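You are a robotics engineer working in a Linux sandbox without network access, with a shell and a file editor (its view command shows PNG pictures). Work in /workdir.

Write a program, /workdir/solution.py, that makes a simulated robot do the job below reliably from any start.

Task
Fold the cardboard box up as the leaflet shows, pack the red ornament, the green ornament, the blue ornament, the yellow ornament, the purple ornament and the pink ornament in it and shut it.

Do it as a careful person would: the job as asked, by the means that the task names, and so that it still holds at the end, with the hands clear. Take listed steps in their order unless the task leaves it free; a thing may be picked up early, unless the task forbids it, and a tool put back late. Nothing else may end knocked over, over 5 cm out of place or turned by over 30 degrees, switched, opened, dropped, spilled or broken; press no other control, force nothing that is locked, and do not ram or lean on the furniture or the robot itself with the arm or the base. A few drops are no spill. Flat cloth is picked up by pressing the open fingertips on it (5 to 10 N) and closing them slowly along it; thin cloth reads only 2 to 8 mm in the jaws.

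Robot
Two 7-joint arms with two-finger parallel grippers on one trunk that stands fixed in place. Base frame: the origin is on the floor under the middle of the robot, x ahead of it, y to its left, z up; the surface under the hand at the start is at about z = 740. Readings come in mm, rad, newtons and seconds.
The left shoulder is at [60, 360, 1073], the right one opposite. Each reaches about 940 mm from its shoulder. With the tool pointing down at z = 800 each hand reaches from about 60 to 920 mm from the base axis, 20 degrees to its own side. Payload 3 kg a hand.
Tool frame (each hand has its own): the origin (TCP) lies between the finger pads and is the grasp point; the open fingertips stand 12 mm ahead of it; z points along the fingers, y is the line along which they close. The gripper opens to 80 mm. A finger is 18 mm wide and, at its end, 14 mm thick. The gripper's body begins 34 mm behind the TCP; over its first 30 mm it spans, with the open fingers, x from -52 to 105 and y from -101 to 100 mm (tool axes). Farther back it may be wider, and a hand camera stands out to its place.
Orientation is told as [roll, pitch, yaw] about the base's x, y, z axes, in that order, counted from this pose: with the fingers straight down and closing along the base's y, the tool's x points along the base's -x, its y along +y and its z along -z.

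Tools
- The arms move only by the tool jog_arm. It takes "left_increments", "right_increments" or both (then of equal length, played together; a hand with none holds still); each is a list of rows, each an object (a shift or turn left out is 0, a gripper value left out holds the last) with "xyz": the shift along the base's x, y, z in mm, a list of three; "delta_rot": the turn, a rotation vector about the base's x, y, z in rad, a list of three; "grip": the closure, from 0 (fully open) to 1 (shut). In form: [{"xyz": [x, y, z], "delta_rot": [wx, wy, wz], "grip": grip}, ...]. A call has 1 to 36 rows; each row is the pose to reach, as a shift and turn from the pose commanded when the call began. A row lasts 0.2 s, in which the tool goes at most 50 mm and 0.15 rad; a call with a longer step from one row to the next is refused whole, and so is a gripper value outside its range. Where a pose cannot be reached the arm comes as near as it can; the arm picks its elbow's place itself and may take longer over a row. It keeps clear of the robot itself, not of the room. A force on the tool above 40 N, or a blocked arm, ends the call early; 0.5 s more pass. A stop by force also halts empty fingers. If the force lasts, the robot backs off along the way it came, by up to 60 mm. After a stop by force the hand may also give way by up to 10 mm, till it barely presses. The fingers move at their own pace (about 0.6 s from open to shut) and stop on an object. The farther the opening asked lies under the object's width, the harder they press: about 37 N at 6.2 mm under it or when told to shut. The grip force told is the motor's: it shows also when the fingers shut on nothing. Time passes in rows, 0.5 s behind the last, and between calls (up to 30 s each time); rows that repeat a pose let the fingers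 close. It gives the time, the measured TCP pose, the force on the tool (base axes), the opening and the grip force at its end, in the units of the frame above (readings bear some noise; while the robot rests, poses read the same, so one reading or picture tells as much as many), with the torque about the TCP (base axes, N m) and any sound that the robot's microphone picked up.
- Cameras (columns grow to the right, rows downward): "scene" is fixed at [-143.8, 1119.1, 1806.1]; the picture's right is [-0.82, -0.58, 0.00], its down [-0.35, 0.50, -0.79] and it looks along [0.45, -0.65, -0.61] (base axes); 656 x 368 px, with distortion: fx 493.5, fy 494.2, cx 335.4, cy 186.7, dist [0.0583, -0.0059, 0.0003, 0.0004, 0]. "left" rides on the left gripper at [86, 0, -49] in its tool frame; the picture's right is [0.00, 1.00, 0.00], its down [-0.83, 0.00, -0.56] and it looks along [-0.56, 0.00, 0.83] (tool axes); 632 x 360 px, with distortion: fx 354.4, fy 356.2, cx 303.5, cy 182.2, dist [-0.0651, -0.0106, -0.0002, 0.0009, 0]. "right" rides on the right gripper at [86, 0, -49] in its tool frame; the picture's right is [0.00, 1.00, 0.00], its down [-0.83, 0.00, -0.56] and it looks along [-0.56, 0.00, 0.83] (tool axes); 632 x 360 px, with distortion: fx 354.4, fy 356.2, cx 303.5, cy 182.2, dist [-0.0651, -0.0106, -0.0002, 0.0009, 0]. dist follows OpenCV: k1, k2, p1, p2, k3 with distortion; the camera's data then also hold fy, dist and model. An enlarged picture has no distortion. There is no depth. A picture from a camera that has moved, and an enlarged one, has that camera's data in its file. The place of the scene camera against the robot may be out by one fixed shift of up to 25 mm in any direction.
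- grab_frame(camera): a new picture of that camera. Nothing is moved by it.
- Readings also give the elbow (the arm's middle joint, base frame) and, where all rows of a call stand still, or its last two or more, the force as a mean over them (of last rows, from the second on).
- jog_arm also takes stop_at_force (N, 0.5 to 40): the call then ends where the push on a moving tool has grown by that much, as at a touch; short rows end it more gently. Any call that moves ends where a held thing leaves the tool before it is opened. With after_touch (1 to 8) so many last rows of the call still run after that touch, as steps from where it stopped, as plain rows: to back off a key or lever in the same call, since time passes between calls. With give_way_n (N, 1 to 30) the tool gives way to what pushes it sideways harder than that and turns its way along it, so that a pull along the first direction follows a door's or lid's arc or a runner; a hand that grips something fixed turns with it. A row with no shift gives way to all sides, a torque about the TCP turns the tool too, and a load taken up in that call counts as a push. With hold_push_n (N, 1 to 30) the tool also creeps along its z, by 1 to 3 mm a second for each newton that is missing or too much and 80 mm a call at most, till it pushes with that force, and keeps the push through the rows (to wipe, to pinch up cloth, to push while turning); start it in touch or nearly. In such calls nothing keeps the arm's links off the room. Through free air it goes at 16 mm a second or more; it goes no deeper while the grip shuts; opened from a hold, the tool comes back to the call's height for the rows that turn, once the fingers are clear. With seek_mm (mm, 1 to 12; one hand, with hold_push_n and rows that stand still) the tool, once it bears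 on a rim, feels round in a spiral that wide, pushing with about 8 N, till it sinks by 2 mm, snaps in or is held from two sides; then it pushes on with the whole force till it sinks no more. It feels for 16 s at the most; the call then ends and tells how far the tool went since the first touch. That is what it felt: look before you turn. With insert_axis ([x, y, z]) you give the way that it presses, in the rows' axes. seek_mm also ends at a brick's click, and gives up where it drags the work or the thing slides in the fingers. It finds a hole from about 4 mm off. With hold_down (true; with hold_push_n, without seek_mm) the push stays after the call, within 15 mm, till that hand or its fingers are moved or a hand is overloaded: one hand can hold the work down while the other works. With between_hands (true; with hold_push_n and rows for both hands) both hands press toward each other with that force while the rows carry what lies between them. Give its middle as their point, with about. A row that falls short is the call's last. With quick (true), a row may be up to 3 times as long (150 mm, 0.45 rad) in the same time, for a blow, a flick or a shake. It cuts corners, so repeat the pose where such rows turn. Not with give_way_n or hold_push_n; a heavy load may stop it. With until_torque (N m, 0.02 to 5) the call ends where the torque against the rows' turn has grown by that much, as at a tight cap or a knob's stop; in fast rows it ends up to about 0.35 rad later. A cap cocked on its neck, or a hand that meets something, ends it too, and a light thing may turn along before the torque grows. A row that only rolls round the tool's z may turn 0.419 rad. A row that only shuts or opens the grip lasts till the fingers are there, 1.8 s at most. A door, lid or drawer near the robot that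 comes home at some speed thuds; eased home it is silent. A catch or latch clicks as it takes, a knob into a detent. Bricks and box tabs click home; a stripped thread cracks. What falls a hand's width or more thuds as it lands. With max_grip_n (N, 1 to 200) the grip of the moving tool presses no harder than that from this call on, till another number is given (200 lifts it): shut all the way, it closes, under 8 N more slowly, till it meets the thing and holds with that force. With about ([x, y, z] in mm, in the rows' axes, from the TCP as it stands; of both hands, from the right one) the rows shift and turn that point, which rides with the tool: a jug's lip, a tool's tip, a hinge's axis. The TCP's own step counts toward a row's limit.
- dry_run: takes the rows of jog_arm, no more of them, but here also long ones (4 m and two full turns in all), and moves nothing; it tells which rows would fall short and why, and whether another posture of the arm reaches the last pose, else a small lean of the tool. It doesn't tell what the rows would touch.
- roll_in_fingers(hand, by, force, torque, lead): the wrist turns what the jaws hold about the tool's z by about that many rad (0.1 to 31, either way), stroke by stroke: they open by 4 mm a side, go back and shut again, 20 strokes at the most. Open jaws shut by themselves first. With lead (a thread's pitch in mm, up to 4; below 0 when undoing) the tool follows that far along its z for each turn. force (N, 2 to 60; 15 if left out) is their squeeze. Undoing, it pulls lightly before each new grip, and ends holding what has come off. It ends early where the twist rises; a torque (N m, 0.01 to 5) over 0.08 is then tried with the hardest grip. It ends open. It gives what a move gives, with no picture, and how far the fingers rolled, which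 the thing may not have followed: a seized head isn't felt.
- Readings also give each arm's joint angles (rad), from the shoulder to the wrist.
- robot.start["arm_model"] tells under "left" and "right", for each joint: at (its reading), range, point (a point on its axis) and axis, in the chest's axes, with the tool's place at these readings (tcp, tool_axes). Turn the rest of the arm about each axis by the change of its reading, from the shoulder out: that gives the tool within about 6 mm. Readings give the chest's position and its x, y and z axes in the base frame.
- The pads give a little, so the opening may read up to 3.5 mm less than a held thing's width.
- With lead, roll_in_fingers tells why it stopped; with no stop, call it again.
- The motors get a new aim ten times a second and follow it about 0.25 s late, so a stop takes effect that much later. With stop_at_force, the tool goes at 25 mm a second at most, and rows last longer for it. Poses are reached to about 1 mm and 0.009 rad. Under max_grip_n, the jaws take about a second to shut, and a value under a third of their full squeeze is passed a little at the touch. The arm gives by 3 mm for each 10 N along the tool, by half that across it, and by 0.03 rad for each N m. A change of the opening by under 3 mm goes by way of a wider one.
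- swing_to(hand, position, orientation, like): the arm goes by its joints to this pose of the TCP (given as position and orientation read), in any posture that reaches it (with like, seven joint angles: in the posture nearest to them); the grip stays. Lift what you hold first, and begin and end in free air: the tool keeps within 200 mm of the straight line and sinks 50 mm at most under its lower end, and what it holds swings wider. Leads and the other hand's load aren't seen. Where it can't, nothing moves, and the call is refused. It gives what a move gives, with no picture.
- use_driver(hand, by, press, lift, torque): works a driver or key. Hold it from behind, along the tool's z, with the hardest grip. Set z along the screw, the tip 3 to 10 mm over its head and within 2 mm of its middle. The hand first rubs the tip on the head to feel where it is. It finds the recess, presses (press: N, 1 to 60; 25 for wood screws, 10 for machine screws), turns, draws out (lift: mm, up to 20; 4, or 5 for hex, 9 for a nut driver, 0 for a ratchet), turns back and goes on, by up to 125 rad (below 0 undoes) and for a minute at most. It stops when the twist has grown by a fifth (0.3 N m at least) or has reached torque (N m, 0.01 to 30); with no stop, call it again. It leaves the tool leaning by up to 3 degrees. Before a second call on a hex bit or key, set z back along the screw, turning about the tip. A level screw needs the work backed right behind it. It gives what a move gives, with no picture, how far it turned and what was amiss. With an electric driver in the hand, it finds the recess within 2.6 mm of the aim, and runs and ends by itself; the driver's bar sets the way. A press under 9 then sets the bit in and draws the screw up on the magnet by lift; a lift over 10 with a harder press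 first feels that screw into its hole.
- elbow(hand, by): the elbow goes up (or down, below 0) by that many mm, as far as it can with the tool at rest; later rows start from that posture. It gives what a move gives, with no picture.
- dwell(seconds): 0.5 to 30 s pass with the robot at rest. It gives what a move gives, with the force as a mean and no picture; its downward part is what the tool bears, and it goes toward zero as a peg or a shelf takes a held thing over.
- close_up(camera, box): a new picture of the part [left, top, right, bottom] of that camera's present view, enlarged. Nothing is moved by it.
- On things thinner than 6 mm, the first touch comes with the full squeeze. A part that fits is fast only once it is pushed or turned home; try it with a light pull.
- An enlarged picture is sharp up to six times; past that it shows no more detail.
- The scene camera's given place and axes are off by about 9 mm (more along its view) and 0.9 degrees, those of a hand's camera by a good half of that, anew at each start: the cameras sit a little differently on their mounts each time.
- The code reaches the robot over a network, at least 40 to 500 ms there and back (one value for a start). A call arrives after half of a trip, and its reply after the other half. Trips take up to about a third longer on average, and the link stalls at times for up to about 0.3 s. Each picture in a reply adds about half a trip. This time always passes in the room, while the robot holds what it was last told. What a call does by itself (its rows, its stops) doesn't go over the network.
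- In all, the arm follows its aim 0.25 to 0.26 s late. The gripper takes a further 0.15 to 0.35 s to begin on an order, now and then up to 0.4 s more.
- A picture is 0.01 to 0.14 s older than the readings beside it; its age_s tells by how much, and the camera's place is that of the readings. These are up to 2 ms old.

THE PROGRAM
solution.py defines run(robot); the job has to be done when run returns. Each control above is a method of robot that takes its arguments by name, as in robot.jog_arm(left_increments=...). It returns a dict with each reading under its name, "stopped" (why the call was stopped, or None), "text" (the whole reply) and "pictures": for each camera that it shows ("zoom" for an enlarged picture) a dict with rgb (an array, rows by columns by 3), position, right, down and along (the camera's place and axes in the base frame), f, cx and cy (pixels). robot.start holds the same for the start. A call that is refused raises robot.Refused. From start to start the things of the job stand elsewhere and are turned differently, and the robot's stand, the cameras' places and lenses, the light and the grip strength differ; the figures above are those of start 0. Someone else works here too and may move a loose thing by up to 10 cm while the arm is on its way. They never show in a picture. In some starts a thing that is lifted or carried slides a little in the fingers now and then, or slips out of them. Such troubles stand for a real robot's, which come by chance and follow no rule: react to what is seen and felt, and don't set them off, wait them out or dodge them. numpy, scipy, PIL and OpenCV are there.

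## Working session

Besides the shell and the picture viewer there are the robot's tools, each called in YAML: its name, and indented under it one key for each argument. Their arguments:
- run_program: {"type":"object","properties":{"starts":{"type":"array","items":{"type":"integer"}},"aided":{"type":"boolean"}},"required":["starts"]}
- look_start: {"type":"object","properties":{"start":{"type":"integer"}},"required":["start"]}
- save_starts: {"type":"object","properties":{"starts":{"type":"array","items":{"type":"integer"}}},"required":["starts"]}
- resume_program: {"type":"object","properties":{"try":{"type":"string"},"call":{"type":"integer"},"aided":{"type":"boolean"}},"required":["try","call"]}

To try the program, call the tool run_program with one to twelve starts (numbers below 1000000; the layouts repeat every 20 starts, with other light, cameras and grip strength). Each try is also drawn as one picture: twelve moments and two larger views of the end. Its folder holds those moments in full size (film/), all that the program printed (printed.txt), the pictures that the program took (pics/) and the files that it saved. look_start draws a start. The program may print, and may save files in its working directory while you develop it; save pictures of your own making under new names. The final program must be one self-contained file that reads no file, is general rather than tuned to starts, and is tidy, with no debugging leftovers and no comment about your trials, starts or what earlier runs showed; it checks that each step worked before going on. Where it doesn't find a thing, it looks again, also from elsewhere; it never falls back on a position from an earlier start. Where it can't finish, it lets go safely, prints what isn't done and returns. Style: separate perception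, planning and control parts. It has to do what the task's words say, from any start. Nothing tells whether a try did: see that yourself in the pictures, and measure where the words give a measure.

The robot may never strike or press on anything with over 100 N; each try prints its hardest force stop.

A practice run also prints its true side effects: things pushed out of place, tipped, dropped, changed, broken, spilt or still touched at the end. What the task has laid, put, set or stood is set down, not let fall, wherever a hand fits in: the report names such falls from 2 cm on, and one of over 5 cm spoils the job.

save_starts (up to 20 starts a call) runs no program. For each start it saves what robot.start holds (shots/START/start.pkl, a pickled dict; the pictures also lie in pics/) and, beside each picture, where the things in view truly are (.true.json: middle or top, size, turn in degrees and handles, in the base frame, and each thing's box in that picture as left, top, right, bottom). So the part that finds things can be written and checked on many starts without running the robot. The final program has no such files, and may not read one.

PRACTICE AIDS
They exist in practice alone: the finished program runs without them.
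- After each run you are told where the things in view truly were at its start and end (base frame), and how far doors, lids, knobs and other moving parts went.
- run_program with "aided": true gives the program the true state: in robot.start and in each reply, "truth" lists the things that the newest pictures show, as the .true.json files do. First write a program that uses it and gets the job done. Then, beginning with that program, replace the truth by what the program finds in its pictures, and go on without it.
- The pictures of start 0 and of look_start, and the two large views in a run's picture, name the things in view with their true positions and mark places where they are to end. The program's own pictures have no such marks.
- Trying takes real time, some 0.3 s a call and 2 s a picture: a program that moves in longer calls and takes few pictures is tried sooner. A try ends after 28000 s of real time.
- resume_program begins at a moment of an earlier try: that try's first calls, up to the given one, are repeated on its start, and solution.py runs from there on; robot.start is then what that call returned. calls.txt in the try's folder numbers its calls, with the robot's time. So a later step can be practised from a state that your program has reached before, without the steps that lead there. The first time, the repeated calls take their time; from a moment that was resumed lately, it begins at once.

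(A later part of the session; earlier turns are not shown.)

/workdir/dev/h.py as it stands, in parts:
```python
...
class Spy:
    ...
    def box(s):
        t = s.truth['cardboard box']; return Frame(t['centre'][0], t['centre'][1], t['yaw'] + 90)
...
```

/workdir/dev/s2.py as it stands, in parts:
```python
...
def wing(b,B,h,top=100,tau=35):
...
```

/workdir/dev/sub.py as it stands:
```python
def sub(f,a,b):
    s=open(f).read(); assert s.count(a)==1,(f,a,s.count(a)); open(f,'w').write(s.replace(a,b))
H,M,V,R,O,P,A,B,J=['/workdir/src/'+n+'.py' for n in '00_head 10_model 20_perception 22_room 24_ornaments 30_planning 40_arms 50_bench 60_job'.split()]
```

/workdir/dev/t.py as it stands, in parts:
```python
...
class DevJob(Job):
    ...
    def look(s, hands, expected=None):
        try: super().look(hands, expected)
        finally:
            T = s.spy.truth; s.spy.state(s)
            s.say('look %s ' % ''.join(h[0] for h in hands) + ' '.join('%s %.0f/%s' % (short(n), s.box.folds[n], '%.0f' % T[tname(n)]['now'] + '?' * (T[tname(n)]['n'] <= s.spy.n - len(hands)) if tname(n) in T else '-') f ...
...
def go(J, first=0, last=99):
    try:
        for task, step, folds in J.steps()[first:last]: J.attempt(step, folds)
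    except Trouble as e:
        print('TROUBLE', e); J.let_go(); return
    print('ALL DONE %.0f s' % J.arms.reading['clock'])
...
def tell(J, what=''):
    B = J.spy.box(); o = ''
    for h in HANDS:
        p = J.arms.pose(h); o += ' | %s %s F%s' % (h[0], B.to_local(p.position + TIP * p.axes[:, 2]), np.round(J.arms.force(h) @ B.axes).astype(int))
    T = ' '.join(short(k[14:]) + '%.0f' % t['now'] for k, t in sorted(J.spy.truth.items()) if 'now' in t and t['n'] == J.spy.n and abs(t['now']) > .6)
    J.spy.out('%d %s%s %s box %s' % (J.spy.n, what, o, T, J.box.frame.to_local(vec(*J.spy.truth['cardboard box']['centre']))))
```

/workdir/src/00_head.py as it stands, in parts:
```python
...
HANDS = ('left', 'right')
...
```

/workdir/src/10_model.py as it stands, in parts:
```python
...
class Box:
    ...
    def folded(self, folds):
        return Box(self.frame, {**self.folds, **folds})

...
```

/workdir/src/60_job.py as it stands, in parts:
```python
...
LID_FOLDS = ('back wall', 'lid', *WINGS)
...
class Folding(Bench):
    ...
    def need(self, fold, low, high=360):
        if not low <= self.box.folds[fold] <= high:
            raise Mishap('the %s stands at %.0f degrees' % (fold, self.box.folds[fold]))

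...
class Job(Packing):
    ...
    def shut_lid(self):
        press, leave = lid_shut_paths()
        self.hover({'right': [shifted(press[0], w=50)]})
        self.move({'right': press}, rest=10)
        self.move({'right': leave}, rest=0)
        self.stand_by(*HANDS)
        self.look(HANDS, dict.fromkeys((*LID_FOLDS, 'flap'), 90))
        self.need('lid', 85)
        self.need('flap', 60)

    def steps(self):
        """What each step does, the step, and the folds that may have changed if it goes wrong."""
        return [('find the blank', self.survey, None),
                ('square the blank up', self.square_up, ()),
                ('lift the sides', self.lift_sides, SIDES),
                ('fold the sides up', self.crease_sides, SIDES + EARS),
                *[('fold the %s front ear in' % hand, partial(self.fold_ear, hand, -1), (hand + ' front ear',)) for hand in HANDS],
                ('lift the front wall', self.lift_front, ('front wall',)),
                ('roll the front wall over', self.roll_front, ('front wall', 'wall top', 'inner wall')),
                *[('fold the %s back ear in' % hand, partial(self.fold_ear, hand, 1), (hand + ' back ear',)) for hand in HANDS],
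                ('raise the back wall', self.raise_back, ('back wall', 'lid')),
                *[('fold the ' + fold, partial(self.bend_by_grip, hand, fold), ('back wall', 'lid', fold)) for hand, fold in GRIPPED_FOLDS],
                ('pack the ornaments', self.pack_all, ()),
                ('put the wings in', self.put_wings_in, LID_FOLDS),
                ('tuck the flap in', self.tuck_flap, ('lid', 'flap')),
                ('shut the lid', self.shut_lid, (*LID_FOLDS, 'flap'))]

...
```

resume_program:
  try: "072_start3"
  call: 312
  aided: true

```text
start 3: the program ran to its end; ended at 617 s after 67 calls; force stops 0; side effects: none; picture: runs/075_start3/film.png
truly, at the start (base frame, mm): cardboard box middle [524.0, 150.0, 741.0], turned -96.0 degrees; red ornament middle [423.0, -48.0, 754.0], turned -90.0 degrees; cardboard box inside top [525.0, 150.0, 743.0], turned -96.0 degrees; green ornament middle [423.0, -124.0, 754.0], turned -73.0 degrees; blue ornament middle [499.0, -48.0, 754.0], turned -56.0 degrees; yellow ornament middle [499.0, -124.0, 754.0], turned -39.0 degrees; purple ornament middle [575.0, -48.0, 754.0], turned -22.0 degrees; pink ornament middle [575.0, -124.0, 754.0], turned -5.0 degrees; blue t-shirt middle [477.0, -310.0, 766.0]; grey tray middle [468.0, -310.0, 760.0], turned 90.0 degrees; drying board middle [499.0, -86.0, 743.0], turned -90.0 degrees; folded red t-shirt middle [713.0, -272.0, 770.0], turned -89.0 degrees; folded red t-shirt middle [707.0, -268.0, 750.0], turned -91.0 degrees; cardboard box left side middle [536.0, 256.0, 741.0], turned to 0.0 degrees (shut 90.0, open 0.0); cardboard box left back ear middle [623.0, 245.0, 741.0], turned to 0.0 degrees (shut 90.0, open 0.0);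 cardboard box back wall middle [612.0, 140.0, 741.0], turned to 0.0 degrees (shut 90.0, open 0.0)
truly, at the end (base frame, mm): cardboard box inside top [504.0, 155.0, 743.0], turned -87.0 degrees; cardboard box left lid wing middle [502.0, 238.0, 765.0], turned to 87.4 degrees (shut 90.0, open 0.0); cardboard box right lid wing middle [510.0, 72.0, 765.0], turned to 87.2 degrees (shut 90.0, open 0.0); cardboard box left side middle [499.0, 241.0, 761.0], turned to 91.0 degrees (shut 90.0, open 0.0); cardboard box right side middle [507.0, 68.0, 761.0], turned to 90.0 degrees (shut 90.0, open 0.0); cardboard box lid middle [508.0, 155.0, 779.0], turned to 91.8 degrees (shut 90.0, open 0.0); cardboard box wall top middle [437.0, 152.0, 781.0], turned to 80.8 degrees (shut 90.0, open 0.0); cardboard box back wall middle [572.0, 158.0, 761.0], turned to 89.3 degrees (shut 90.0, open 0.0); cardboard box lid flap middle [444.0, 152.0, 763.0], turned to 88.2 degrees (shut 90.0, open 0.0); cardboard box inner wall middle [440.0, 152.0, 762.0], turned to 98.0 degrees (shut 90.0, open 0.0); green t-shirt middle [501.0, 434.0, 766.0]; drying board middle [499.0, -86.0, 743.0], turned -90.0 degrees; cardboard box front wall middle [433.0, 152.0, 761.0], turned to 89.3 degrees (shut 90.0, open 0.0); cream tray middle [510.0, 435.0, 760.0], turned -90.0 degrees; box leaflet middle [889.0, 76.0, 873.0], turned -90.0 degrees; grey tray middle [468.0, -310.0, 760.0], turned 90.0 degrees
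truly, parts that move: cardboard box left side turns from 90 (shut) to 0 (open) degrees: 0 at the start, 0 to 91.2 on the way, 91 at the end; cardboard box left back ear turns from 90 (shut) to 0 (open) degrees: 0 at the start, 0 to 95.2 on the way, 95.1 at the end; cardboard box back wall turns from 90 (shut) to 0 (open) degrees: 0 at the start, 0 to 90.8 on the way, 89.3 at the end; cardboard box wall top turns from 90 (shut) to 0 (open) degrees: 80.7 at the start, 80.7 to 80.8 on the way, 80.8 at the end; cardboard box right side turns from 90 (shut) to 0 (open) degrees: 90.2 at the start, 90 to 90.2 on the way, 90 at the end; cardboard box inner wall turns from 90 (shut) to 0 (open) degrees: 98.1 at the start, 98 to 98.1 on the way, 98 at the end; cardboard box right lid wing turns from 90 (shut) to 0 (open) degrees: 50.7 at the start, 50.7 to 105.4 on the way, 87.2 at the end; cardboard box right back ear turns from 90 (shut) to 0 (open) degrees: 95.3 at the start, 95.2 to 95.3 on the way, 95.2 at the end
37 shut_lid Try 1: the flap stands at 59 degrees.
52 shut_lid Try 2: the flap stands at 59 degrees.
67 shut_lid ALL DONE 616 s
```

```bash
cd /workdir; cut -c1-200 runs/075*/dev.txt
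```

```text
2  | l [-12.   72.9 130.7] F[-1  1  3] | r [-80.6   0.7  21.4] F[0 0 0] fw89 iw98 llw51 ls91 l36 lf56 rs90 wt81 box [ 1.5 -1.   1. ]
4 sq | l [-19.7  53.9 127.3] F[0 1 0] | r [-13.9 -92.3 104. ] F[ 0 -3  0] llw75 ls91 l37 lf54 rbe95 rlw89 rs90 wt81 box [ 9.5 -4.   1. ]
5 sq | l [-18.   46.1 126. ] F[0 5 2] | r [-14.1 -89.  103.1] F[ 1 -5  0] llw93 ls91 l37 lf54 rbe95 rlw96 rs90 wt81 box [ 8.5 -1.   1. ]
6 sq | l [-18.2  42.3 126.2] F[-1  6  1] | r [-13.9 -85.7 103.5] F[ 0 -6  1] llw105 ls91 l38 lf54 rbe95 rlw105 rs90 wt81 box [ 8.5 -1.   1. ]
7 sq | l [-17.9  42.2 125.9] F[-1  4  2] | r [-15.4 -86.3 103.4] F[ 0 -5  0] llw104 ls91 l37 lf54 rbe95 rlw105 rs90 wt81 box [8.5 0.  1. ]
8 lo | l [-26.6  41.8 115.2] F[0 5 2] | r [-21.5 -86.6  92.7] F[ 1 -6  0] iw98 llw104 ls91 l44 lf54 rlw104 rs90 wt81 box [6.5 0.  1. ]
9 lo | l [-36.6  42.2 101.5] F[-2  4  1] | r [-29.1 -88.5  78.8] F[ 3 -4 -1] iw98 llw103 ls91 l53 lf54 rlw100 rs90 wt81 box [6.5 1.  1. ]
10 lo | l [-50.8  43.4  65.8] F[0 3 0] | r [-42.1 -88.7  46.1] F[ 0 -3  0] fw89 iw98 llw98 l72 lf54 rlw98 rs90 wt81 box [8.5 2.  1. ]
11  | l [-51.6  50.7 114.6] F[ 1  0 -2] | r [ -44.8 -134.9   47.5] F[0 0 0] fw89 iw98 llw89 l72 lf54 rlw87 rs90 wt81 box [8.5 4.  1. ]
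 16  515s look lr bw 90/- l 72/72 lw 91/89 rw 89/87 found 0.78 err [-0.4 -0.4] -0.4
== tuck_flap
 19  525s check found 0.79 err [-0.3  0.8] -0.4
 27  538s look lr l 79/81 f 107/95 found 0.82 err [-0.8 -0.2] -0.4
== shut_lid
 30  545s check found 0.79 err [1.  0.7] -0.6
 37  555s look lr bw 90/90? l 89/91 lw 75/87 rw 76/87 f 59/89? found 1.00 err [-0.8 -0.7] -0.4
!! Try 1: the flap stands at 59 degrees.
 42  564s look lr bw 89/90 l 88/91 lw 84/87 rw 78/87 f 72/89? found 0.98 err [-0.8 -0.8] -0.4
 45  574s check found 0.96 err [-0.8 -1.2] -0.5
 52  585s look lr bw 90/90? l 89/92 lw 75/87 rw 76/87 f 59/88? found 0.99 err [-0.9 -0.5] -0.4
!! Try 2: the flap stands at 59 degrees.
 57  596s look lr bw 89/90 l 88/92 lw 85/87 rw 78/87 f 72/88? found 0.99 err [-0.7 -0.9] -0.4
 60  606s check found 0.95 err [-0.7 -1.4] -0.5
 67  616s look lr bw 90/90? l 89/92 lw 75/87 rw 76/87 f 66/88? found 0.99 err [-0.8 -0.4] -0.4
!! ALL DONE 616 s
```

```bash
cd /workdir && python3 - <<'E'
exec(open('/workdir/dev/sub.py').read())
sub(J,'''        self.look(HANDS, dict.fromkeys((*LID_FOLDS, 'flap'), 90))
        self.need('lid', 85)
        self.need('flap', 60)''','''        self.box = self.box.folded({'flap': 90})
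        self.look(HANDS, {'lid': 90})
        self.need('lid', 85)''')
sub(J,"('shut the lid', self.shut_lid, (*LID_FOLDS, 'flap'))","('shut the lid', self.shut_lid, ('lid',))")
E
cat > dev/d3.py <<'E'
def main(robot):
    go(DevJob(robot))
E
cp -r src src_bak_1335; ./mk2 dev/t.py dev/d3.py
```

```text
(no output)
```

run_program:
  starts: [20,22,24,27,21,25,26,28]
  aided: true

```text
start 20: the program ran to its end; ended at 149 s after 100 calls; force stops 1, the hardest at 40 N; side effects: none; picture: runs/076_start20/film.png
truly, at the start (base frame, mm): cardboard box middle [513.0, 139.0, 741.0], turned -89.0 degrees; red ornament middle [434.0, -52.0, 754.0], turned -90.0 degrees; cardboard box inside top [515.0, 139.0, 743.0], turned -89.0 degrees; green ornament middle [434.0, -128.0, 754.0], turned -73.0 degrees; blue ornament middle [510.0, -52.0, 754.0], turned -56.0 degrees; yellow ornament middle [510.0, -128.0, 754.0], turned -39.0 degrees; purple ornament middle [586.0, -52.0, 754.0], turned -22.0 degrees; pink ornament middle [586.0, -128.0, 754.0], turned -5.0 degrees; folded red t-shirt middle [713.0, -272.0, 770.0], turned -89.0 degrees; folded red t-shirt middle [708.0, -268.0, 750.0], turned -91.0 degrees; cardboard box left back ear middle [600.0, 246.0, 741.0], turned to 0.0 degrees (shut 90.0, open 0.0); blue t-shirt middle [477.0, -310.0, 766.0]; cardboard box left side middle [512.0, 245.0, 741.0], turned to 0.0 degrees (shut 90.0, open 0.0); cardboard box left lid wing middle [687.0, 237.0, 741.0], turned to 0.0 degrees (shut 90.0, open 0.0); grey tray middle [468.0, -310.0, 760.0], turned 90.0 degrees; green t-shirt middle [501.0, 435.0, 766.0]
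truly, at the end (base frame, mm): cardboard box middle [506.0, 202.0, 741.0], turned -92.0 degrees; cardboard box inside top [508.0, 202.0, 743.0], turned -92.0 degrees; cardboard box left side middle [508.0, 297.0, 759.0], turned to 64.8 degrees (shut 90.0, open 0.0); cardboard box right side middle [503.0, 97.0, 749.0], turned to 21.8 degrees (shut 90.0, open 0.0); cardboard box left back ear middle [596.0, 294.0, 759.0], turned to -0.7 degrees (shut 90.0, open 0.0); cardboard box right back ear middle [591.0, 95.0, 749.0], turned to 0.2 degrees (shut 90.0, open 0.0); green t-shirt middle [501.0, 435.0, 766.0]; cardboard box left front ear middle [419.0, 299.0, 759.0], turned to -0.4 degrees (shut 90.0, open 0.0); cardboard box right front ear middle [413.0, 100.0, 749.0], turned to 0.1 degrees (shut 90.0, open 0.0); cream tray middle [510.0, 435.0, 760.0], turned -90.0 degrees; cardboard box back wall middle [595.0, 199.0, 741.0], turned to 0.0 degrees (shut 90.0, open 0.0); cardboard box right lid wing middle [678.0, 101.0, 742.0], turned to 0.2 degrees (shut 90.0, open 0.0); cardboard box left lid wing middle [683.0, 293.0, 742.0], turned to 0.7 degrees (shut 90.0, open 0.0); cardboard box front wall middle [417.0, 204.0, 742.0], turned to 0.1 degrees (shut 90.0, open 0.0); cardboard box wall top middle [394.0, 205.0, 742.0], turned to -0.0 degrees (shut 90.0, open 0.0); cardboard box inner wall middle [372.0, 205.0, 742.0], turned to -0.0 degrees (shut 90.0, open 0.0)
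truly, parts that move: cardboard box left back ear turns from 90 (shut) to 0 (open) degrees: 0 at the start, -0.7 to 0.2 on the way, -0.7 at the end; cardboard box left side turns from 90 (shut) to 0 (open) degrees: 0 at the start, 0 to 65 on the way, 64.8 at the end; cardboard box left lid wing turns from 90 (shut) to 0 (open) degrees: 0 at the start, 0 to 0.7 on the way, 0.7 at the end; cardboard box inner wall turns from 90 (shut) to 0 (open) degrees: 0 at the start, 0 to 0 on the way, -0 at the end; cardboard box wall top turns from 90 (shut) to 0 (open) degrees: -0 at the start, -0 to -0 on the way, -0 at the end; cardboard box front wall turns from 90 (shut) to 0 (open) degrees: -0 at the start, -0 to 0.1 on the way, 0.1 at the end; cardboard box right side turns from 90 (shut) to 0 (open) degrees: 0 at the start, 0 to 29.5 on the way, 21.8 at the end; cardboard box left front ear turns from 90 (shut) to 0 (open) degrees: 0 at the start, -0.4 to 0.2 on the way, -0.4 at the end
23 lift_sides Try 1: the arm was stopped: stopped in row 26 (right hand): the force on the tool passed its limit at 40 N (the readings are from after the stop); the commanded pose is now the measured one.
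49 crease_sides Try 1: the left side stands at 65 degrees.
57 crease_sides Try 2: the box is not where it was.
69 crease_sides Try 3: the box is not where it was.
81 crease_sides Try 4: the box is not where it was.
93 crease_sides Try 5: the box is not where it was.
93 crease_sides TROUBLE it went wrong 5 times

start 22: the program ran to its end; ended at 168 s after 96 calls; force stops 0; side effects: none; picture: runs/076_start22/film.png
truly, at the start (base frame, mm): cardboard box middle [386.0, 134.0, 741.0], turned -72.0 degrees; red ornament middle [334.0, -52.0, 754.0], turned -90.0 degrees; cardboard box inside top [388.0, 135.0, 743.0], turned -72.0 degrees; green ornament middle [334.0, -128.0, 754.0], turned -73.0 degrees; blue ornament middle [410.0, -52.0, 754.0], turned -56.0 degrees; yellow ornament middle [410.0, -128.0, 754.0], turned -39.0 degrees; purple ornament middle [486.0, -52.0, 754.0], turned -22.0 degrees; pink ornament middle [486.0, -128.0, 754.0], turned -5.0 degrees; folded red t-shirt middle [613.0, -272.0, 770.0], turned -89.0 degrees; cardboard box lid flap middle [625.0, 211.0, 741.0], turned to 0.0 degrees (shut 90.0, open 0.0); box leaflet middle [776.0, 75.0, 873.0], turned -94.0 degrees; blue t-shirt middle [377.0, -310.0, 766.0]; folded red t-shirt middle [607.0, -268.0, 750.0], turned -91.0 degrees; cardboard box lid middle [550.0, 187.0, 741.0], turned to 0.0 degrees (shut 90.0, open 0.0); grey tray middle [368.0, -310.0, 760.0], turned 90.0 degrees; drying board middle [410.0, -90.0, 743.0], turned -90.0 degrees
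truly, at the end (base frame, mm): cardboard box middle [402.0, 201.0, 741.0], turned -91.0 degrees; red ornament middle [334.0, -52.0, 754.0], turned -90.0 degrees; cardboard box inside top [403.0, 201.0, 743.0], turned -91.0 degrees; green ornament middle [334.0, -128.0, 754.0], turned -73.0 degrees; blue ornament middle [410.0, -52.0, 754.0], turned -56.0 degrees; yellow ornament middle [410.0, -128.0, 754.0], turned -39.0 degrees; cardboard box left side middle [403.0, 295.0, 759.0], turned to 65.4 degrees (shut 90.0, open 0.0); cardboard box left back ear middle [491.0, 294.0, 759.0], turned to -1.3 degrees (shut 90.0, open 0.0); cardboard box right side middle [400.0, 95.0, 748.0], turned to 18.7 degrees (shut 90.0, open 0.0); green t-shirt middle [401.0, 434.0, 766.0]; cardboard box right back ear middle [488.0, 94.0, 748.0], turned to 0.3 degrees (shut 90.0, open 0.0); cardboard box left front ear middle [313.0, 297.0, 759.0], turned to -0.9 degrees (shut 90.0, open 0.0); cream tray middle [410.0, 435.0, 760.0], turned -90.0 degrees; cardboard box right front ear middle [310.0, 97.0, 748.0], turned to 0.2 degrees (shut 90.0, open 0.0); cardboard box back wall middle [490.0, 199.0, 741.0], turned to 0.0 degrees (shut 90.0, open 0.0); cardboard box left lid wing middle [578.0, 294.0, 742.0], turned to 0.9 degrees (shut 90.0, open 0.0)
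truly, parts that move: cardboard box lid flap turns from 90 (shut) to 0 (open) degrees: 0 at the start, 0 to 0 on the way, 0 at the end; cardboard box lid turns from 90 (shut) to 0 (open) degrees: 0 at the start, 0 to 0 on the way, 0 at the end; cardboard box right side turns from 90 (shut) to 0 (open) degrees: 0 at the start, 0 to 25 on the way, 18.7 at the end; cardboard box right front ear turns from 90 (shut) to 0 (open) degrees: 0 at the start, 0 to 0.2 on the way, 0.2 at the end; cardboard box right back ear turns from 90 (shut) to 0 (open) degrees: 0 at the start, 0 to 0.3 on the way, 0.3 at the end; cardboard box left side turns from 90 (shut) to 0 (open) degrees: 0 at the start, 0 to 65.5 on the way, 65.4 at the end; cardboard box left back ear turns from 90 (shut) to 0 (open) degrees: 0 at the start, -1.3 to 0.3 on the way, -1.3 at the end; cardboard box left front ear turns from 90 (shut) to 0 (open) degrees: 0 at the start, -0.9 to 0.3 on the way, -0.9 at the end
45 crease_sides Try 1: the left side stands at 66 degrees.
53 crease_sides Try 2: the box is not where it was.
65 crease_sides Try 3: the box is not where it was.
77 crease_sides Try 4: the box is not where it was.
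89 crease_sides Try 5: the box is not where it was.
89 crease_sides TROUBLE it went wrong 5 times

start 24: the program ran to its end; ended at 582 s after 329 calls; force stops 0; side effects: none; picture: runs/076_start24/film.png
truly, at the start (base frame, mm): cardboard box middle [391.0, 154.0, 741.0], turned -82.0 degrees; red ornament middle [364.0, -40.0, 754.0], turned -84.0 degrees; cardboard box inside top [392.0, 155.0, 743.0], turned -82.0 degrees; green ornament middle [372.0, -116.0, 754.0], turned -67.0 degrees; blue ornament middle [439.0, -32.0, 754.0], turned -50.0 degrees; yellow ornament middle [448.0, -107.0, 754.0], turned -33.0 degrees; purple ornament middle [515.0, -23.0, 754.0], turned -16.0 degrees; pink ornament middle [523.0, -99.0, 754.0], turned 1.0 degrees; folded red t-shirt middle [613.0, -272.0, 770.0], turned -89.0 degrees; cardboard box lid flap middle [640.0, 190.0, 741.0], turned to 0.0 degrees (shut 90.0, open 0.0); folded red t-shirt middle [607.0, -268.0, 750.0], turned -91.0 degrees; box leaflet middle [789.0, 79.0, 873.0], turned -89.0 degrees; drying board middle [444.0, -70.0, 743.0], turned -84.0 degrees; cardboard box lid middle [561.0, 178.0, 741.0], turned to 0.0 degrees (shut 90.0, open 0.0); cardboard box left lid wing middle [550.0, 274.0, 741.0], turned to 0.0 degrees (shut 90.0, open 0.0); blue t-shirt middle [377.0, -310.0, 766.0]
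truly, at the end (base frame, mm): cardboard box inside top [460.0, 163.0, 743.0], turned -89.0 degrees; cardboard box left lid wing middle [459.0, 245.0, 765.0], turned to 87.5 degrees (shut 90.0, open 0.0); cardboard box right lid wing middle [462.0, 80.0, 765.0], turned to 87.3 degrees (shut 90.0, open 0.0); cardboard box right side middle [460.0, 76.0, 761.0], turned to 90.6 degrees (shut 90.0, open 0.0); cardboard box left side middle [457.0, 248.0, 761.0], turned to 91.4 degrees (shut 90.0, open 0.0); cardboard box lid middle [463.0, 163.0, 780.0], turned to 90.2 degrees (shut 90.0, open 0.0); cardboard box wall top middle [392.0, 161.0, 781.0], turned to 81.9 degrees (shut 90.0, open 0.0); cardboard box back wall middle [527.0, 164.0, 761.0], turned to 90.4 degrees (shut 90.0, open 0.0); drying board middle [444.0, -70.0, 743.0], turned -84.0 degrees; cardboard box inner wall middle [396.0, 161.0, 762.0], turned to 97.0 degrees (shut 90.0, open 0.0); cardboard box front wall middle [389.0, 161.0, 761.0], turned to 89.3 degrees (shut 90.0, open 0.0); green t-shirt middle [401.0, 434.0, 766.0]; cream tray middle [410.0, 435.0, 760.0], turned -90.0 degrees; box leaflet middle [789.0, 79.0, 873.0], turned -89.0 degrees; folded red t-shirt middle [607.0, -268.0, 750.0], turned -91.0 degrees; grey tray middle [368.0, -310.0, 760.0], turned 90.0 degrees
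truly, parts that move: cardboard box lid flap turns from 90 (shut) to 0 (open) degrees: 0 at the start, 0 to 104.5 on the way, 90 at the end; cardboard box lid turns from 90 (shut) to 0 (open) degrees: 0 at the start, 0 to 90.2 on the way, 90.2 at the end; cardboard box left lid wing turns from 90 (shut) to 0 (open) degrees: 0 at the start, 0 to 108.1 on the way, 87.5 at the end; cardboard box right back ear turns from 90 (shut) to 0 (open) degrees: 0 at the start, -44.4 to 165.8 on the way, 96.3 at the end; cardboard box right side turns from 90 (shut) to 0 (open) degrees: 0 at the start, 0 to 153 on the way, 90.6 at the end; cardboard box right lid wing turns from 90 (shut) to 0 (open) degrees: 0 at the start, 0 to 100.5 on the way, 87.3 at the end; cardboard box left side turns from 90 (shut) to 0 (open) degrees: 0 at the start, 0 to 161.5 on the way, 91.4 at the end; cardboard box right front ear turns from 90 (shut) to 0 (open) degrees: 0 at the start, -43.9 to 159 on the way, 89.5 at the end
329 shut_lid ALL DONE 582 s

start 27: the program ran to its end; ended at 305 s after 186 calls; force stops 4, the hardest at 51 N; side effects: none; picture: runs/076_start27/film.png
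truly, at the start (base frame, mm): cardboard box middle [459.0, 135.0, 741.0], turned -80.0 degrees; red ornament middle [410.0, -44.0, 754.0], turned -83.0 degrees; cardboard box inside top [461.0, 136.0, 743.0], turned -80.0 degrees; green ornament middle [419.0, -119.0, 754.0], turned -66.0 degrees; blue ornament middle [485.0, -35.0, 754.0], turned -49.0 degrees; yellow ornament middle [494.0, -110.0, 754.0], turned -32.0 degrees; purple ornament middle [561.0, -26.0, 754.0], turned -15.0 degrees; pink ornament middle [570.0, -101.0, 754.0], turned 2.0 degrees; folded red t-shirt middle [663.0, -272.0, 770.0], turned -89.0 degrees; folded red t-shirt middle [658.0, -268.0, 750.0], turned -91.0 degrees; blue t-shirt middle [427.0, -310.0, 766.0]; cardboard box left lid wing middle [614.0, 261.0, 741.0], turned to 0.0 degrees (shut 90.0, open 0.0); grey tray middle [418.0, -310.0, 760.0], turned 90.0 degrees; cardboard box lid middle [628.0, 166.0, 741.0], turned to 0.0 degrees (shut 90.0, open 0.0); cardboard box lid flap middle [706.0, 180.0, 741.0], turned to 0.0 degrees (shut 90.0, open 0.0); cardboard box left back ear middle [527.0, 255.0, 741.0], turned to 0.0 degrees (shut 90.0, open 0.0)
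truly, at the end (base frame, mm): cardboard box middle [480.0, 111.0, 742.0], turned -85.0 degrees; red ornament middle [410.0, -44.0, 754.0], turned -83.0 degrees; cardboard box inside top [482.0, 111.0, 743.0], turned -85.0 degrees; green ornament middle [419.0, -119.0, 754.0], turned -66.0 degrees; blue ornament middle [485.0, -35.0, 754.0], turned -49.0 degrees; yellow ornament middle [494.0, -110.0, 754.0], turned -32.0 degrees; purple ornament middle [561.0, -26.0, 754.0], turned -15.0 degrees; cardboard box right side middle [487.0, 25.0, 761.0], turned to 89.2 degrees (shut 90.0, open 0.0); cardboard box left side middle [473.0, 197.0, 761.0], turned to 91.7 degrees (shut 90.0, open 0.0); cardboard box left back ear middle [555.0, 216.0, 761.0], turned to -34.7 degrees (shut 90.0, open 0.0); cardboard box right back ear middle [574.0, 24.0, 761.0], turned to -20.1 degrees (shut 90.0, open 0.0); cardboard box right front ear middle [418.0, 43.0, 761.0], turned to 86.8 degrees (shut 90.0, open 0.0); cardboard box left front ear middle [409.0, 167.0, 760.0], turned to 88.2 degrees (shut 90.0, open 0.0); drying board middle [490.0, -72.0, 743.0], turned -83.0 degrees; cardboard box inner wall middle [394.0, 104.0, 789.0], turned to 30.1 degrees (shut 90.0, open 0.0); cardboard box wall top middle [382.0, 103.0, 770.0], turned to 57.9 degrees (shut 90.0, open 0.0)
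truly, parts that move: cardboard box left lid wing turns from 90 (shut) to 0 (open) degrees: 0 at the start, 0 to 0.4 on the way, 0.4 at the end; cardboard box lid turns from 90 (shut) to 0 (open) degrees: 0 at the start, -0.4 to 0 on the way, 0 at the end; cardboard box lid flap turns from 90 (shut) to 0 (open) degrees: 0 at the start, 0 to 0 on the way, 0 at the end; cardboard box left back ear turns from 90 (shut) to 0 (open) degrees: 0 at the start, -73.3 to 0.2 on the way, -34.7 at the end; cardboard box right side turns from 90 (shut) to 0 (open) degrees: 0 at the start, 0 to 153.7 on the way, 89.2 at the end; cardboard box right back ear turns from 90 (shut) to 0 (open) degrees: 0 at the start, -46.9 to 0.2 on the way, -20.1 at the end; cardboard box right front ear turns from 90 (shut) to 0 (open) degrees: 0 at the start, -46.4 to 158.5 on the way, 86.8 at the end; cardboard box left side turns from 90 (shut) to 0 (open) degrees: 0 at the start, 0 to 161.1 on the way, 91.7 at the end
111 roll_front Try 1: the tabs did not click home.
124 roll_front Try 2: the arm was stopped: stopped in row 13 (right hand): the force on the tool passed its limit at 51 N (the readings are from after the stop); the commanded pose is now the measured one.
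142 roll_front Try 3: the arm was stopped: stopped in row 12 (right hand): the force on the tool passed its limit at 45 N (the readings are from after the stop); the commanded pose is now the measured one.
160 roll_front Try 4: the arm was stopped: stopped in row 13 (right hand): the force on the tool passed its limit at 44 N (the readings are from after the stop); the commanded pose is now the measured one.
178 roll_front Try 5: the arm was stopped: stopped in row 13 (right hand): the force on the tool passed its limit at 43 N (the readings are from after the stop); the commanded pose is now the measured one.
178 roll_front TROUBLE it went wrong 5 times

start 21: the program ran to its end; ended at 633 s after 408 calls; force stops 0; side effects: purple ornament was let fall 4 cm into its place; picture: runs/076_start21/film.png
truly, at the start (base frame, mm): cardboard box middle [458.0, 119.0, 741.0], turned -102.0 degrees; red ornament middle [376.0, -87.0, 754.0], turned -87.0 degrees; cardboard box inside top [460.0, 119.0, 743.0], turned -102.0 degrees; green ornament middle [380.0, -163.0, 754.0], turned -70.0 degrees; blue ornament middle [452.0, -83.0, 754.0], turned -53.0 degrees; yellow ornament middle [456.0, -159.0, 754.0], turned -36.0 degrees; purple ornament middle [528.0, -79.0, 754.0], turned -19.0 degrees; pink ornament middle [532.0, -155.0, 754.0], turned -2.0 degrees; folded red t-shirt middle [663.0, -322.0, 770.0], turned -89.0 degrees; folded red t-shirt middle [657.0, -318.0, 750.0], turned -91.0 degrees; blue t-shirt middle [427.0, -360.0, 766.0]; grey tray middle [418.0, -360.0, 760.0], turned 90.0 degrees; cardboard box left side middle [480.0, 223.0, 741.0], turned to 0.0 degrees (shut 90.0, open 0.0); cardboard box left back ear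 middle [566.0, 205.0, 741.0], turned to 0.0 degrees (shut 90.0, open 0.0); cardboard box back wall middle [545.0, 101.0, 741.0], turned to -0.0 degrees (shut 90.0, open 0.0); cardboard box left lid wing middle [649.0, 177.0, 741.0], turned to 0.0 degrees (shut 90.0, open 0.0)
truly, at the end (base frame, mm): cardboard box middle [496.0, 109.0, 741.0], turned -90.0 degrees; red ornament middle [498.0, 101.0, 751.0], turned -152.0 degrees; cardboard box inside top [497.0, 109.0, 743.0], turned -90.0 degrees; green ornament middle [533.0, 129.0, 751.0], turned -86.0 degrees; blue ornament middle [532.0, 72.0, 751.0], turned -134.0 degrees; yellow ornament middle [501.0, 162.0, 751.0], turned 15.0 degrees; purple ornament middle [459.0, 91.0, 759.0], turned -65.0 degrees; pink ornament middle [544.0, -162.0, 754.0], turned -17.0 degrees; cardboard box lid flap middle [681.0, 109.0, 874.0], turned to 53.5 degrees (shut 90.0, open 0.0); cardboard box right lid wing middle [632.0, 18.0, 824.0], turned to 51.1 degrees (shut 90.0, open 0.0); cardboard box left lid wing middle [632.0, 200.0, 824.0], turned to 50.8 degrees (shut 90.0, open 0.0); cardboard box lid middle [638.0, 109.0, 814.0], turned to 2.4 degrees (shut 90.0, open 0.0); cardboard box right back ear middle [560.0, 44.0, 761.0], turned to 93.9 degrees (shut 90.0, open 0.0); cardboard box left back ear middle [559.0, 173.0, 760.0], turned to 96.8 degrees (shut 90.0, open 0.0); cardboard box right side middle [496.0, 22.0, 761.0], turned to 89.9 degrees (shut 90.0, open 0.0); cardboard box left side middle [496.0, 195.0, 761.0], turned to 91.6 degrees (shut 90.0, open 0.0)
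truly, parts that move: cardboard box left side turns from 90 (shut) to 0 (open) degrees: 0 at the start, 0 to 160.4 on the way, 91.6 at the end; cardboard box left back ear turns from 90 (shut) to 0 (open) degrees: 0 at the start, -71 to 166.6 on the way, 96.8 at the end; cardboard box back wall turns from 90 (shut) to 0 (open) degrees: -0 at the start, -0.1 to 44 on the way, 43.1 at the end; cardboard box left lid wing turns from 90 (shut) to 0 (open) degrees: 0 at the start, -0.1 to 100 on the way, 50.8 at the end; cardboard box inner wall turns from 90 (shut) to 0 (open) degrees: 0 at the start, -0.5 to 110.2 on the way, 96.8 at the end; cardboard box wall top turns from 90 (shut) to 0 (open) degrees: -0 at the start, -0.8 to 98.7 on the way, 82 at the end; cardboard box front wall turns from 90 (shut) to 0 (open) degrees: -0 at the start, -0 to 90.8 on the way, 89.3 at the end; cardboard box left front ear turns from 90 (shut) to 0 (open) degrees: 0 at the start, -70.6 to 158 on the way, 89.5 at the end
269 pack_all Try 1: the purple ornament slipped out of the fingers.
317 pack_all Try 2: something is in the way, 17 mm above the ornament's place.
343 pack_all Try 3: the pink ornament slipped out of the fingers.
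373 pack_all Try 4: something is in the way, 16 mm above the ornament's place.
403 pack_all Try 5: something is in the way, 16 mm above the ornament's place.
403 pack_all TROUBLE it went wrong 5 times

start 25: the program ran to its end; ended at 243 s after 147 calls; force stops 0; side effects: none; picture: runs/076_start25/film.png
truly, at the start (base frame, mm): cardboard box middle [609.0, 150.0, 741.0], turned -77.0 degrees; red ornament middle [462.0, -33.0, 754.0], turned -96.0 degrees; cardboard box inside top [611.0, 150.0, 743.0], turned -77.0 degrees; green ornament middle [454.0, -109.0, 754.0], turned -79.0 degrees; blue ornament middle [538.0, -41.0, 754.0], turned -62.0 degrees; yellow ornament middle [530.0, -117.0, 754.0], turned -45.0 degrees; purple ornament middle [614.0, -49.0, 754.0], turned -28.0 degrees; pink ornament middle [606.0, -125.0, 754.0], turned -11.0 degrees; blue t-shirt middle [577.0, -310.0, 766.0]; grey tray middle [568.0, -310.0, 760.0], turned 90.0 degrees; cardboard box back wall middle [696.0, 170.0, 741.0], turned to -0.0 degrees (shut 90.0, open 0.0); cardboard box left side middle [585.0, 253.0, 741.0], turned to 0.0 degrees (shut 90.0, open 0.0); cardboard box left back ear middle [670.0, 273.0, 741.0], turned to 0.0 degrees (shut 90.0, open 0.0); cardboard box front wall middle [523.0, 130.0, 741.0], turned to -0.0 degrees (shut 90.0, open 0.0); cardboard box lid middle [777.0, 190.0, 741.0], turned to 0.0 degrees (shut 90.0, open 0.0); cardboard box left lid wing middle [757.0, 284.0, 741.0], turned to 0.0 degrees (shut 90.0, open 0.0)
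truly, at the end (base frame, mm): cardboard box middle [469.0, 139.0, 742.0], turned -90.0 degrees; red ornament middle [460.0, -28.0, 754.0], turned -95.0 degrees; cardboard box inside top [471.0, 139.0, 743.0], turned -90.0 degrees; green ornament middle [453.0, -104.0, 754.0], turned -78.0 degrees; blue ornament middle [535.0, -34.0, 754.0], turned -61.0 degrees; yellow ornament middle [529.0, -110.0, 754.0], turned -44.0 degrees; purple ornament middle [611.0, -41.0, 754.0], turned -27.0 degrees; pink ornament middle [604.0, -116.0, 754.0], turned -10.0 degrees; cardboard box right side middle [469.0, 33.0, 742.0], turned to -0.0 degrees (shut 90.0, open 0.0); cardboard box left side middle [470.0, 246.0, 742.0], turned to 0.0 degrees (shut 90.0, open 0.0); cardboard box right back ear middle [557.0, 33.0, 742.0], turned to 0.2 degrees (shut 90.0, open 0.0); cardboard box left back ear middle [558.0, 245.0, 742.0], turned to 0.4 degrees (shut 90.0, open 0.0); drying board middle [532.0, -71.0, 743.0], turned -95.0 degrees; cardboard box right front ear middle [379.0, 34.0, 742.0], turned to 0.4 degrees (shut 90.0, open 0.0); cardboard box left front ear middle [380.0, 246.0, 742.0], turned to 0.4 degrees (shut 90.0, open 0.0); cardboard box back wall middle [558.0, 139.0, 742.0], turned to -0.1 degrees (shut 90.0, open 0.0)
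truly, parts that move: cardboard box back wall turns from 90 (shut) to 0 (open) degrees: -0 at the start, -0.1 to -0 on the way, -0.1 at the end; cardboard box left side turns from 90 (shut) to 0 (open) degrees: 0 at the start, -0.1 to 0.3 on the way, 0 at the end; cardboard box left back ear turns from 90 (shut) to 0 (open) degrees: 0 at the start, 0 to 0.4 on the way, 0.4 at the end; cardboard box front wall turns from 90 (shut) to 0 (open) degrees: -0 at the start, -0 to 0.1 on the way, -0 at the end; cardboard box lid turns from 90 (shut) to 0 (open) degrees: 0 at the start, 0 to 0 on the way, 0 at the end; cardboard box left lid wing turns from 90 (shut) to 0 (open) degrees: 0 at the start, 0 to 0 on the way, 0 at the end; cardboard box right front ear turns from 90 (shut) to 0 (open) degrees: 0 at the start, 0 to 0.4 on the way, 0.4 at the end; cardboard box right side turns from 90 (shut) to 0 (open) degrees: 0 at the start, 0 to 0 on the way, -0 at the end
19 square_up Try 1: the blank did not come along.
44 lift_sides Try 1: the left side stands at 0 degrees.
69 lift_sides Try 2: the left side stands at 2 degrees.
94 lift_sides Try 3: the left side stands at 1 degrees.
119 lift_sides Try 4: the left side stands at 1 degrees.
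144 lift_sides Try 5: the left side stands at 0 degrees.
144 lift_sides TROUBLE it went wrong 5 times

start 26: the program ran to its end; ended at 322 s after 200 calls; force stops 5, the hardest at 48 N; side effects: none; picture: runs/076_start26/film.png
truly, at the start (base frame, mm): cardboard box middle [388.0, 148.0, 741.0], turned -103.0 degrees; red ornament middle [403.0, -45.0, 754.0], turned -91.0 degrees; cardboard box inside top [389.0, 147.0, 743.0], turned -103.0 degrees; green ornament middle [402.0, -121.0, 754.0], turned -74.0 degrees; blue ornament middle [479.0, -46.0, 754.0], turned -57.0 degrees; yellow ornament middle [479.0, -122.0, 754.0], turned -40.0 degrees; purple ornament middle [555.0, -47.0, 754.0], turned -23.0 degrees; pink ornament middle [554.0, -123.0, 754.0], turned -6.0 degrees; cardboard box left lid wing middle [579.0, 204.0, 741.0], turned to 0.0 degrees (shut 90.0, open 0.0); cardboard box left back ear middle [496.0, 232.0, 741.0], turned to 0.0 degrees (shut 90.0, open 0.0); cardboard box lid middle [556.0, 110.0, 741.0], turned to -0.0 degrees (shut 90.0, open 0.0); cardboard box left side middle [411.0, 251.0, 741.0], turned to 0.0 degrees (shut 90.0, open 0.0); cardboard box back wall middle [474.0, 128.0, 741.0], turned to -0.0 degrees (shut 90.0, open 0.0); cardboard box lid flap middle [633.0, 93.0, 741.0], turned to 0.0 degrees (shut 90.0, open 0.0); green t-shirt middle [451.0, 434.0, 766.0]; cream tray middle [460.0, 435.0, 760.0], turned -90.0 degrees
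truly, at the end (base frame, mm): cardboard box middle [491.0, 152.0, 741.0], turned -90.0 degrees; red ornament middle [403.0, -45.0, 754.0], turned -91.0 degrees; cardboard box inside top [493.0, 152.0, 743.0], turned -90.0 degrees; blue ornament middle [479.0, -46.0, 754.0], turned -57.0 degrees; purple ornament middle [555.0, -47.0, 754.0], turned -23.0 degrees; cardboard box left side middle [492.0, 238.0, 761.0], turned to 91.1 degrees (shut 90.0, open 0.0); cardboard box right side middle [491.0, 66.0, 761.0], turned to 91.0 degrees (shut 90.0, open 0.0); cardboard box right back ear middle [576.0, 54.0, 761.0], turned to -30.3 degrees (shut 90.0, open 0.0); cardboard box left back ear middle [577.0, 249.0, 761.0], turned to -31.3 degrees (shut 90.0, open 0.0); cardboard box left front ear middle [425.0, 214.0, 760.0], turned to 88.0 degrees (shut 90.0, open 0.0); cardboard box right front ear middle [425.0, 90.0, 760.0], turned to 89.8 degrees (shut 90.0, open 0.0); cardboard box inner wall middle [414.0, 152.0, 791.0], turned to 30.2 degrees (shut 90.0, open 0.0); drying board middle [479.0, -84.0, 743.0], turned -91.0 degrees; cardboard box wall top middle [399.0, 152.0, 775.0], turned to 57.2 degrees (shut 90.0, open 0.0); green t-shirt middle [451.0, 434.0, 766.0]; cardboard box front wall middle [410.0, 152.0, 757.0], turned to 50.8 degrees (shut 90.0, open 0.0)
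truly, parts that move: cardboard box left lid wing turns from 90 (shut) to 0 (open) degrees: 0 at the start, 0 to 0.5 on the way, 0.5 at the end; cardboard box left back ear turns from 90 (shut) to 0 (open) degrees: 0 at the start, -68.2 to 0.5 on the way, -31.3 at the end; cardboard box lid turns from 90 (shut) to 0 (open) degrees: -0 at the start, -0.1 to -0 on the way, -0 at the end; cardboard box left side turns from 90 (shut) to 0 (open) degrees: 0 at the start, -0.1 to 160 on the way, 91.1 at the end; cardboard box back wall turns from 90 (shut) to 0 (open) degrees: -0 at the start, -0 to 0.2 on the way, 0 at the end; cardboard box lid flap turns from 90 (shut) to 0 (open) degrees: 0 at the start, 0 to 0 on the way, 0 at the end; cardboard box right lid wing turns from 90 (shut) to 0 (open) degrees: 0 at the start, 0 to 0.2 on the way, 0.2 at the end; cardboard box front wall turns from 90 (shut) to 0 (open) degrees: -0 at the start, -0 to 90.7 on the way, 50.8 at the end
14 square_up Try 1: the arm was stopped: stopped in row 2 (left hand): the force on the tool passed its limit at 40 N (the readings are from after the stop); the commanded pose is now the measured one.
125 roll_front Try 1: the tabs did not click home.
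138 roll_front Try 2: the arm was stopped: stopped in row 13 (right hand): the force on the tool passed its limit at 48 N (the readings are from after the stop); the commanded pose is now the measured one.
156 roll_front Try 3: the arm was stopped: stopped in row 13 (right hand): the force on the tool passed its limit at 46 N (the readings are from after the stop); the commanded pose is now the measured one.
174 roll_front Try 4: the arm was stopped: stopped in row 13 (right hand): the force on the tool passed its limit at 46 N (the readings are from after the stop); the commanded pose is now the measured one.
192 roll_front Try 5: the arm was stopped: stopped in row 13 (right hand): the force on the tool passed its limit at 45 N (the readings are from after the stop); the commanded pose is now the measured one.
192 roll_front TROUBLE it went wrong 5 times

start 28: the program ran to its end; ended at 315 s after 184 calls; force stops 4, the hardest at 52 N; side effects: none; picture: runs/076_start28/film.png
truly, at the start (base frame, mm): cardboard box middle [412.0, 119.0, 741.0], turned -95.0 degrees; red ornament middle [421.0, -87.0, 754.0], turned -92.0 degrees; cardboard box inside top [414.0, 119.0, 743.0], turned -95.0 degrees; green ornament middle [418.0, -163.0, 754.0], turned -75.0 degrees; blue ornament middle [497.0, -89.0, 754.0], turned -58.0 degrees; yellow ornament middle [494.0, -165.0, 754.0], turned -41.0 degrees; purple ornament middle [573.0, -92.0, 754.0], turned -24.0 degrees; pink ornament middle [570.0, -168.0, 754.0], turned -7.0 degrees; blue t-shirt middle [427.0, -360.0, 766.0]; grey tray middle [418.0, -360.0, 760.0], turned 90.0 degrees; drying board middle [496.0, -127.0, 743.0], turned -92.0 degrees; folded red t-shirt middle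 [663.0, -322.0, 770.0], turned -89.0 degrees; folded red t-shirt middle [658.0, -318.0, 750.0], turned -91.0 degrees; cardboard box left back ear middle [510.0, 216.0, 741.0], turned to 0.0 degrees (shut 90.0, open 0.0); cardboard box left lid wing middle [595.0, 199.0, 741.0], turned to 0.0 degrees (shut 90.0, open 0.0); cardboard box back wall middle [501.0, 111.0, 741.0], turned to -0.0 degrees (shut 90.0, open 0.0)
truly, at the end (base frame, mm): cardboard box middle [478.0, 80.0, 741.0], turned -86.0 degrees; red ornament middle [421.0, -87.0, 754.0], turned -92.0 degrees; cardboard box inside top [480.0, 80.0, 743.0], turned -86.0 degrees; blue ornament middle [497.0, -89.0, 754.0], turned -58.0 degrees; purple ornament middle [573.0, -92.0, 754.0], turned -24.0 degrees; cardboard box right side middle [484.0, -6.0, 761.0], turned to 90.9 degrees (shut 90.0, open 0.0); cardboard box left side middle [472.0, 166.0, 761.0], turned to 91.4 degrees (shut 90.0, open 0.0); cardboard box right back ear middle [570.0, -11.0, 761.0], turned to -30.2 degrees (shut 90.0, open 0.0); cardboard box left back ear middle [556.0, 183.0, 761.0], turned to -31.4 degrees (shut 90.0, open 0.0); cardboard box right front ear middle [416.0, 13.0, 761.0], turned to 87.1 degrees (shut 90.0, open 0.0); cardboard box left front ear middle [408.0, 137.0, 760.0], turned to 89.2 degrees (shut 90.0, open 0.0); cardboard box inner wall middle [392.0, 74.0, 789.0], turned to 27.2 degrees (shut 90.0, open 0.0); drying board middle [496.0, -127.0, 743.0], turned -92.0 degrees; cardboard box wall top middle [380.0, 73.0, 771.0], turned to 58.8 degrees (shut 90.0, open 0.0); cardboard box front wall middle [394.0, 74.0, 754.0], turned to 40.8 degrees (shut 90.0, open 0.0); cardboard box back wall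 middle [567.0, 86.0, 742.0], turned to 0.0 degrees (shut 90.0, open 0.0)
truly, parts that move: cardboard box left back ear turns from 90 (shut) to 0 (open) degrees: 0 at the start, -67.9 to 0.3 on the way, -31.4 at the end; cardboard box left lid wing turns from 90 (shut) to 0 (open) degrees: 0 at the start, 0 to 0.4 on the way, 0.4 at the end; cardboard box back wall turns from 90 (shut) to 0 (open) degrees: -0 at the start, -0.3 to 0.2 on the way, 0 at the end; cardboard box right back ear turns from 90 (shut) to 0 (open) degrees: 0 at the start, -64.4 to 0.3 on the way, -30.2 at the end; cardboard box right side turns from 90 (shut) to 0 (open) degrees: 0 at the start, 0 to 158.9 on the way, 90.9 at the end; cardboard box right lid wing turns from 90 (shut) to 0 (open) degrees: 0 at the start, 0 to 0.2 on the way, 0.2 at the end; cardboard box left front ear turns from 90 (shut) to 0 (open) degrees: 0 at the start, -67.5 to 155.6 on the way, 89.2 at the end; cardboard box left side turns from 90 (shut) to 0 (open) degrees: 0 at the start, 0 to 159.9 on the way, 91.4 at the end
109 roll_front Try 1: the tabs did not click home.
122 roll_front Try 2: the arm was stopped: stopped in row 12 (right hand): the force on the tool passed its limit at 52 N (the readings are from after the stop); the commanded pose is now the measured one.
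140 roll_front Try 3: the arm was stopped: stopped in row 12 (right hand): the force on the tool passed its limit at 46 N (the readings are from after the stop); the commanded pose is now the measured one.
158 roll_front Try 4: the arm was stopped: stopped in row 13 (right hand): the force on the tool passed its limit at 43 N (the readings are from after the stop); the commanded pose is now the measured one.
176 roll_front Try 5: the arm was stopped: stopped in row 13 (right hand): the force on the tool passed its limit at 41 N (the readings are from after the stop); the commanded pose is now the measured one.
176 roll_front TROUBLE it went wrong 5 times
```

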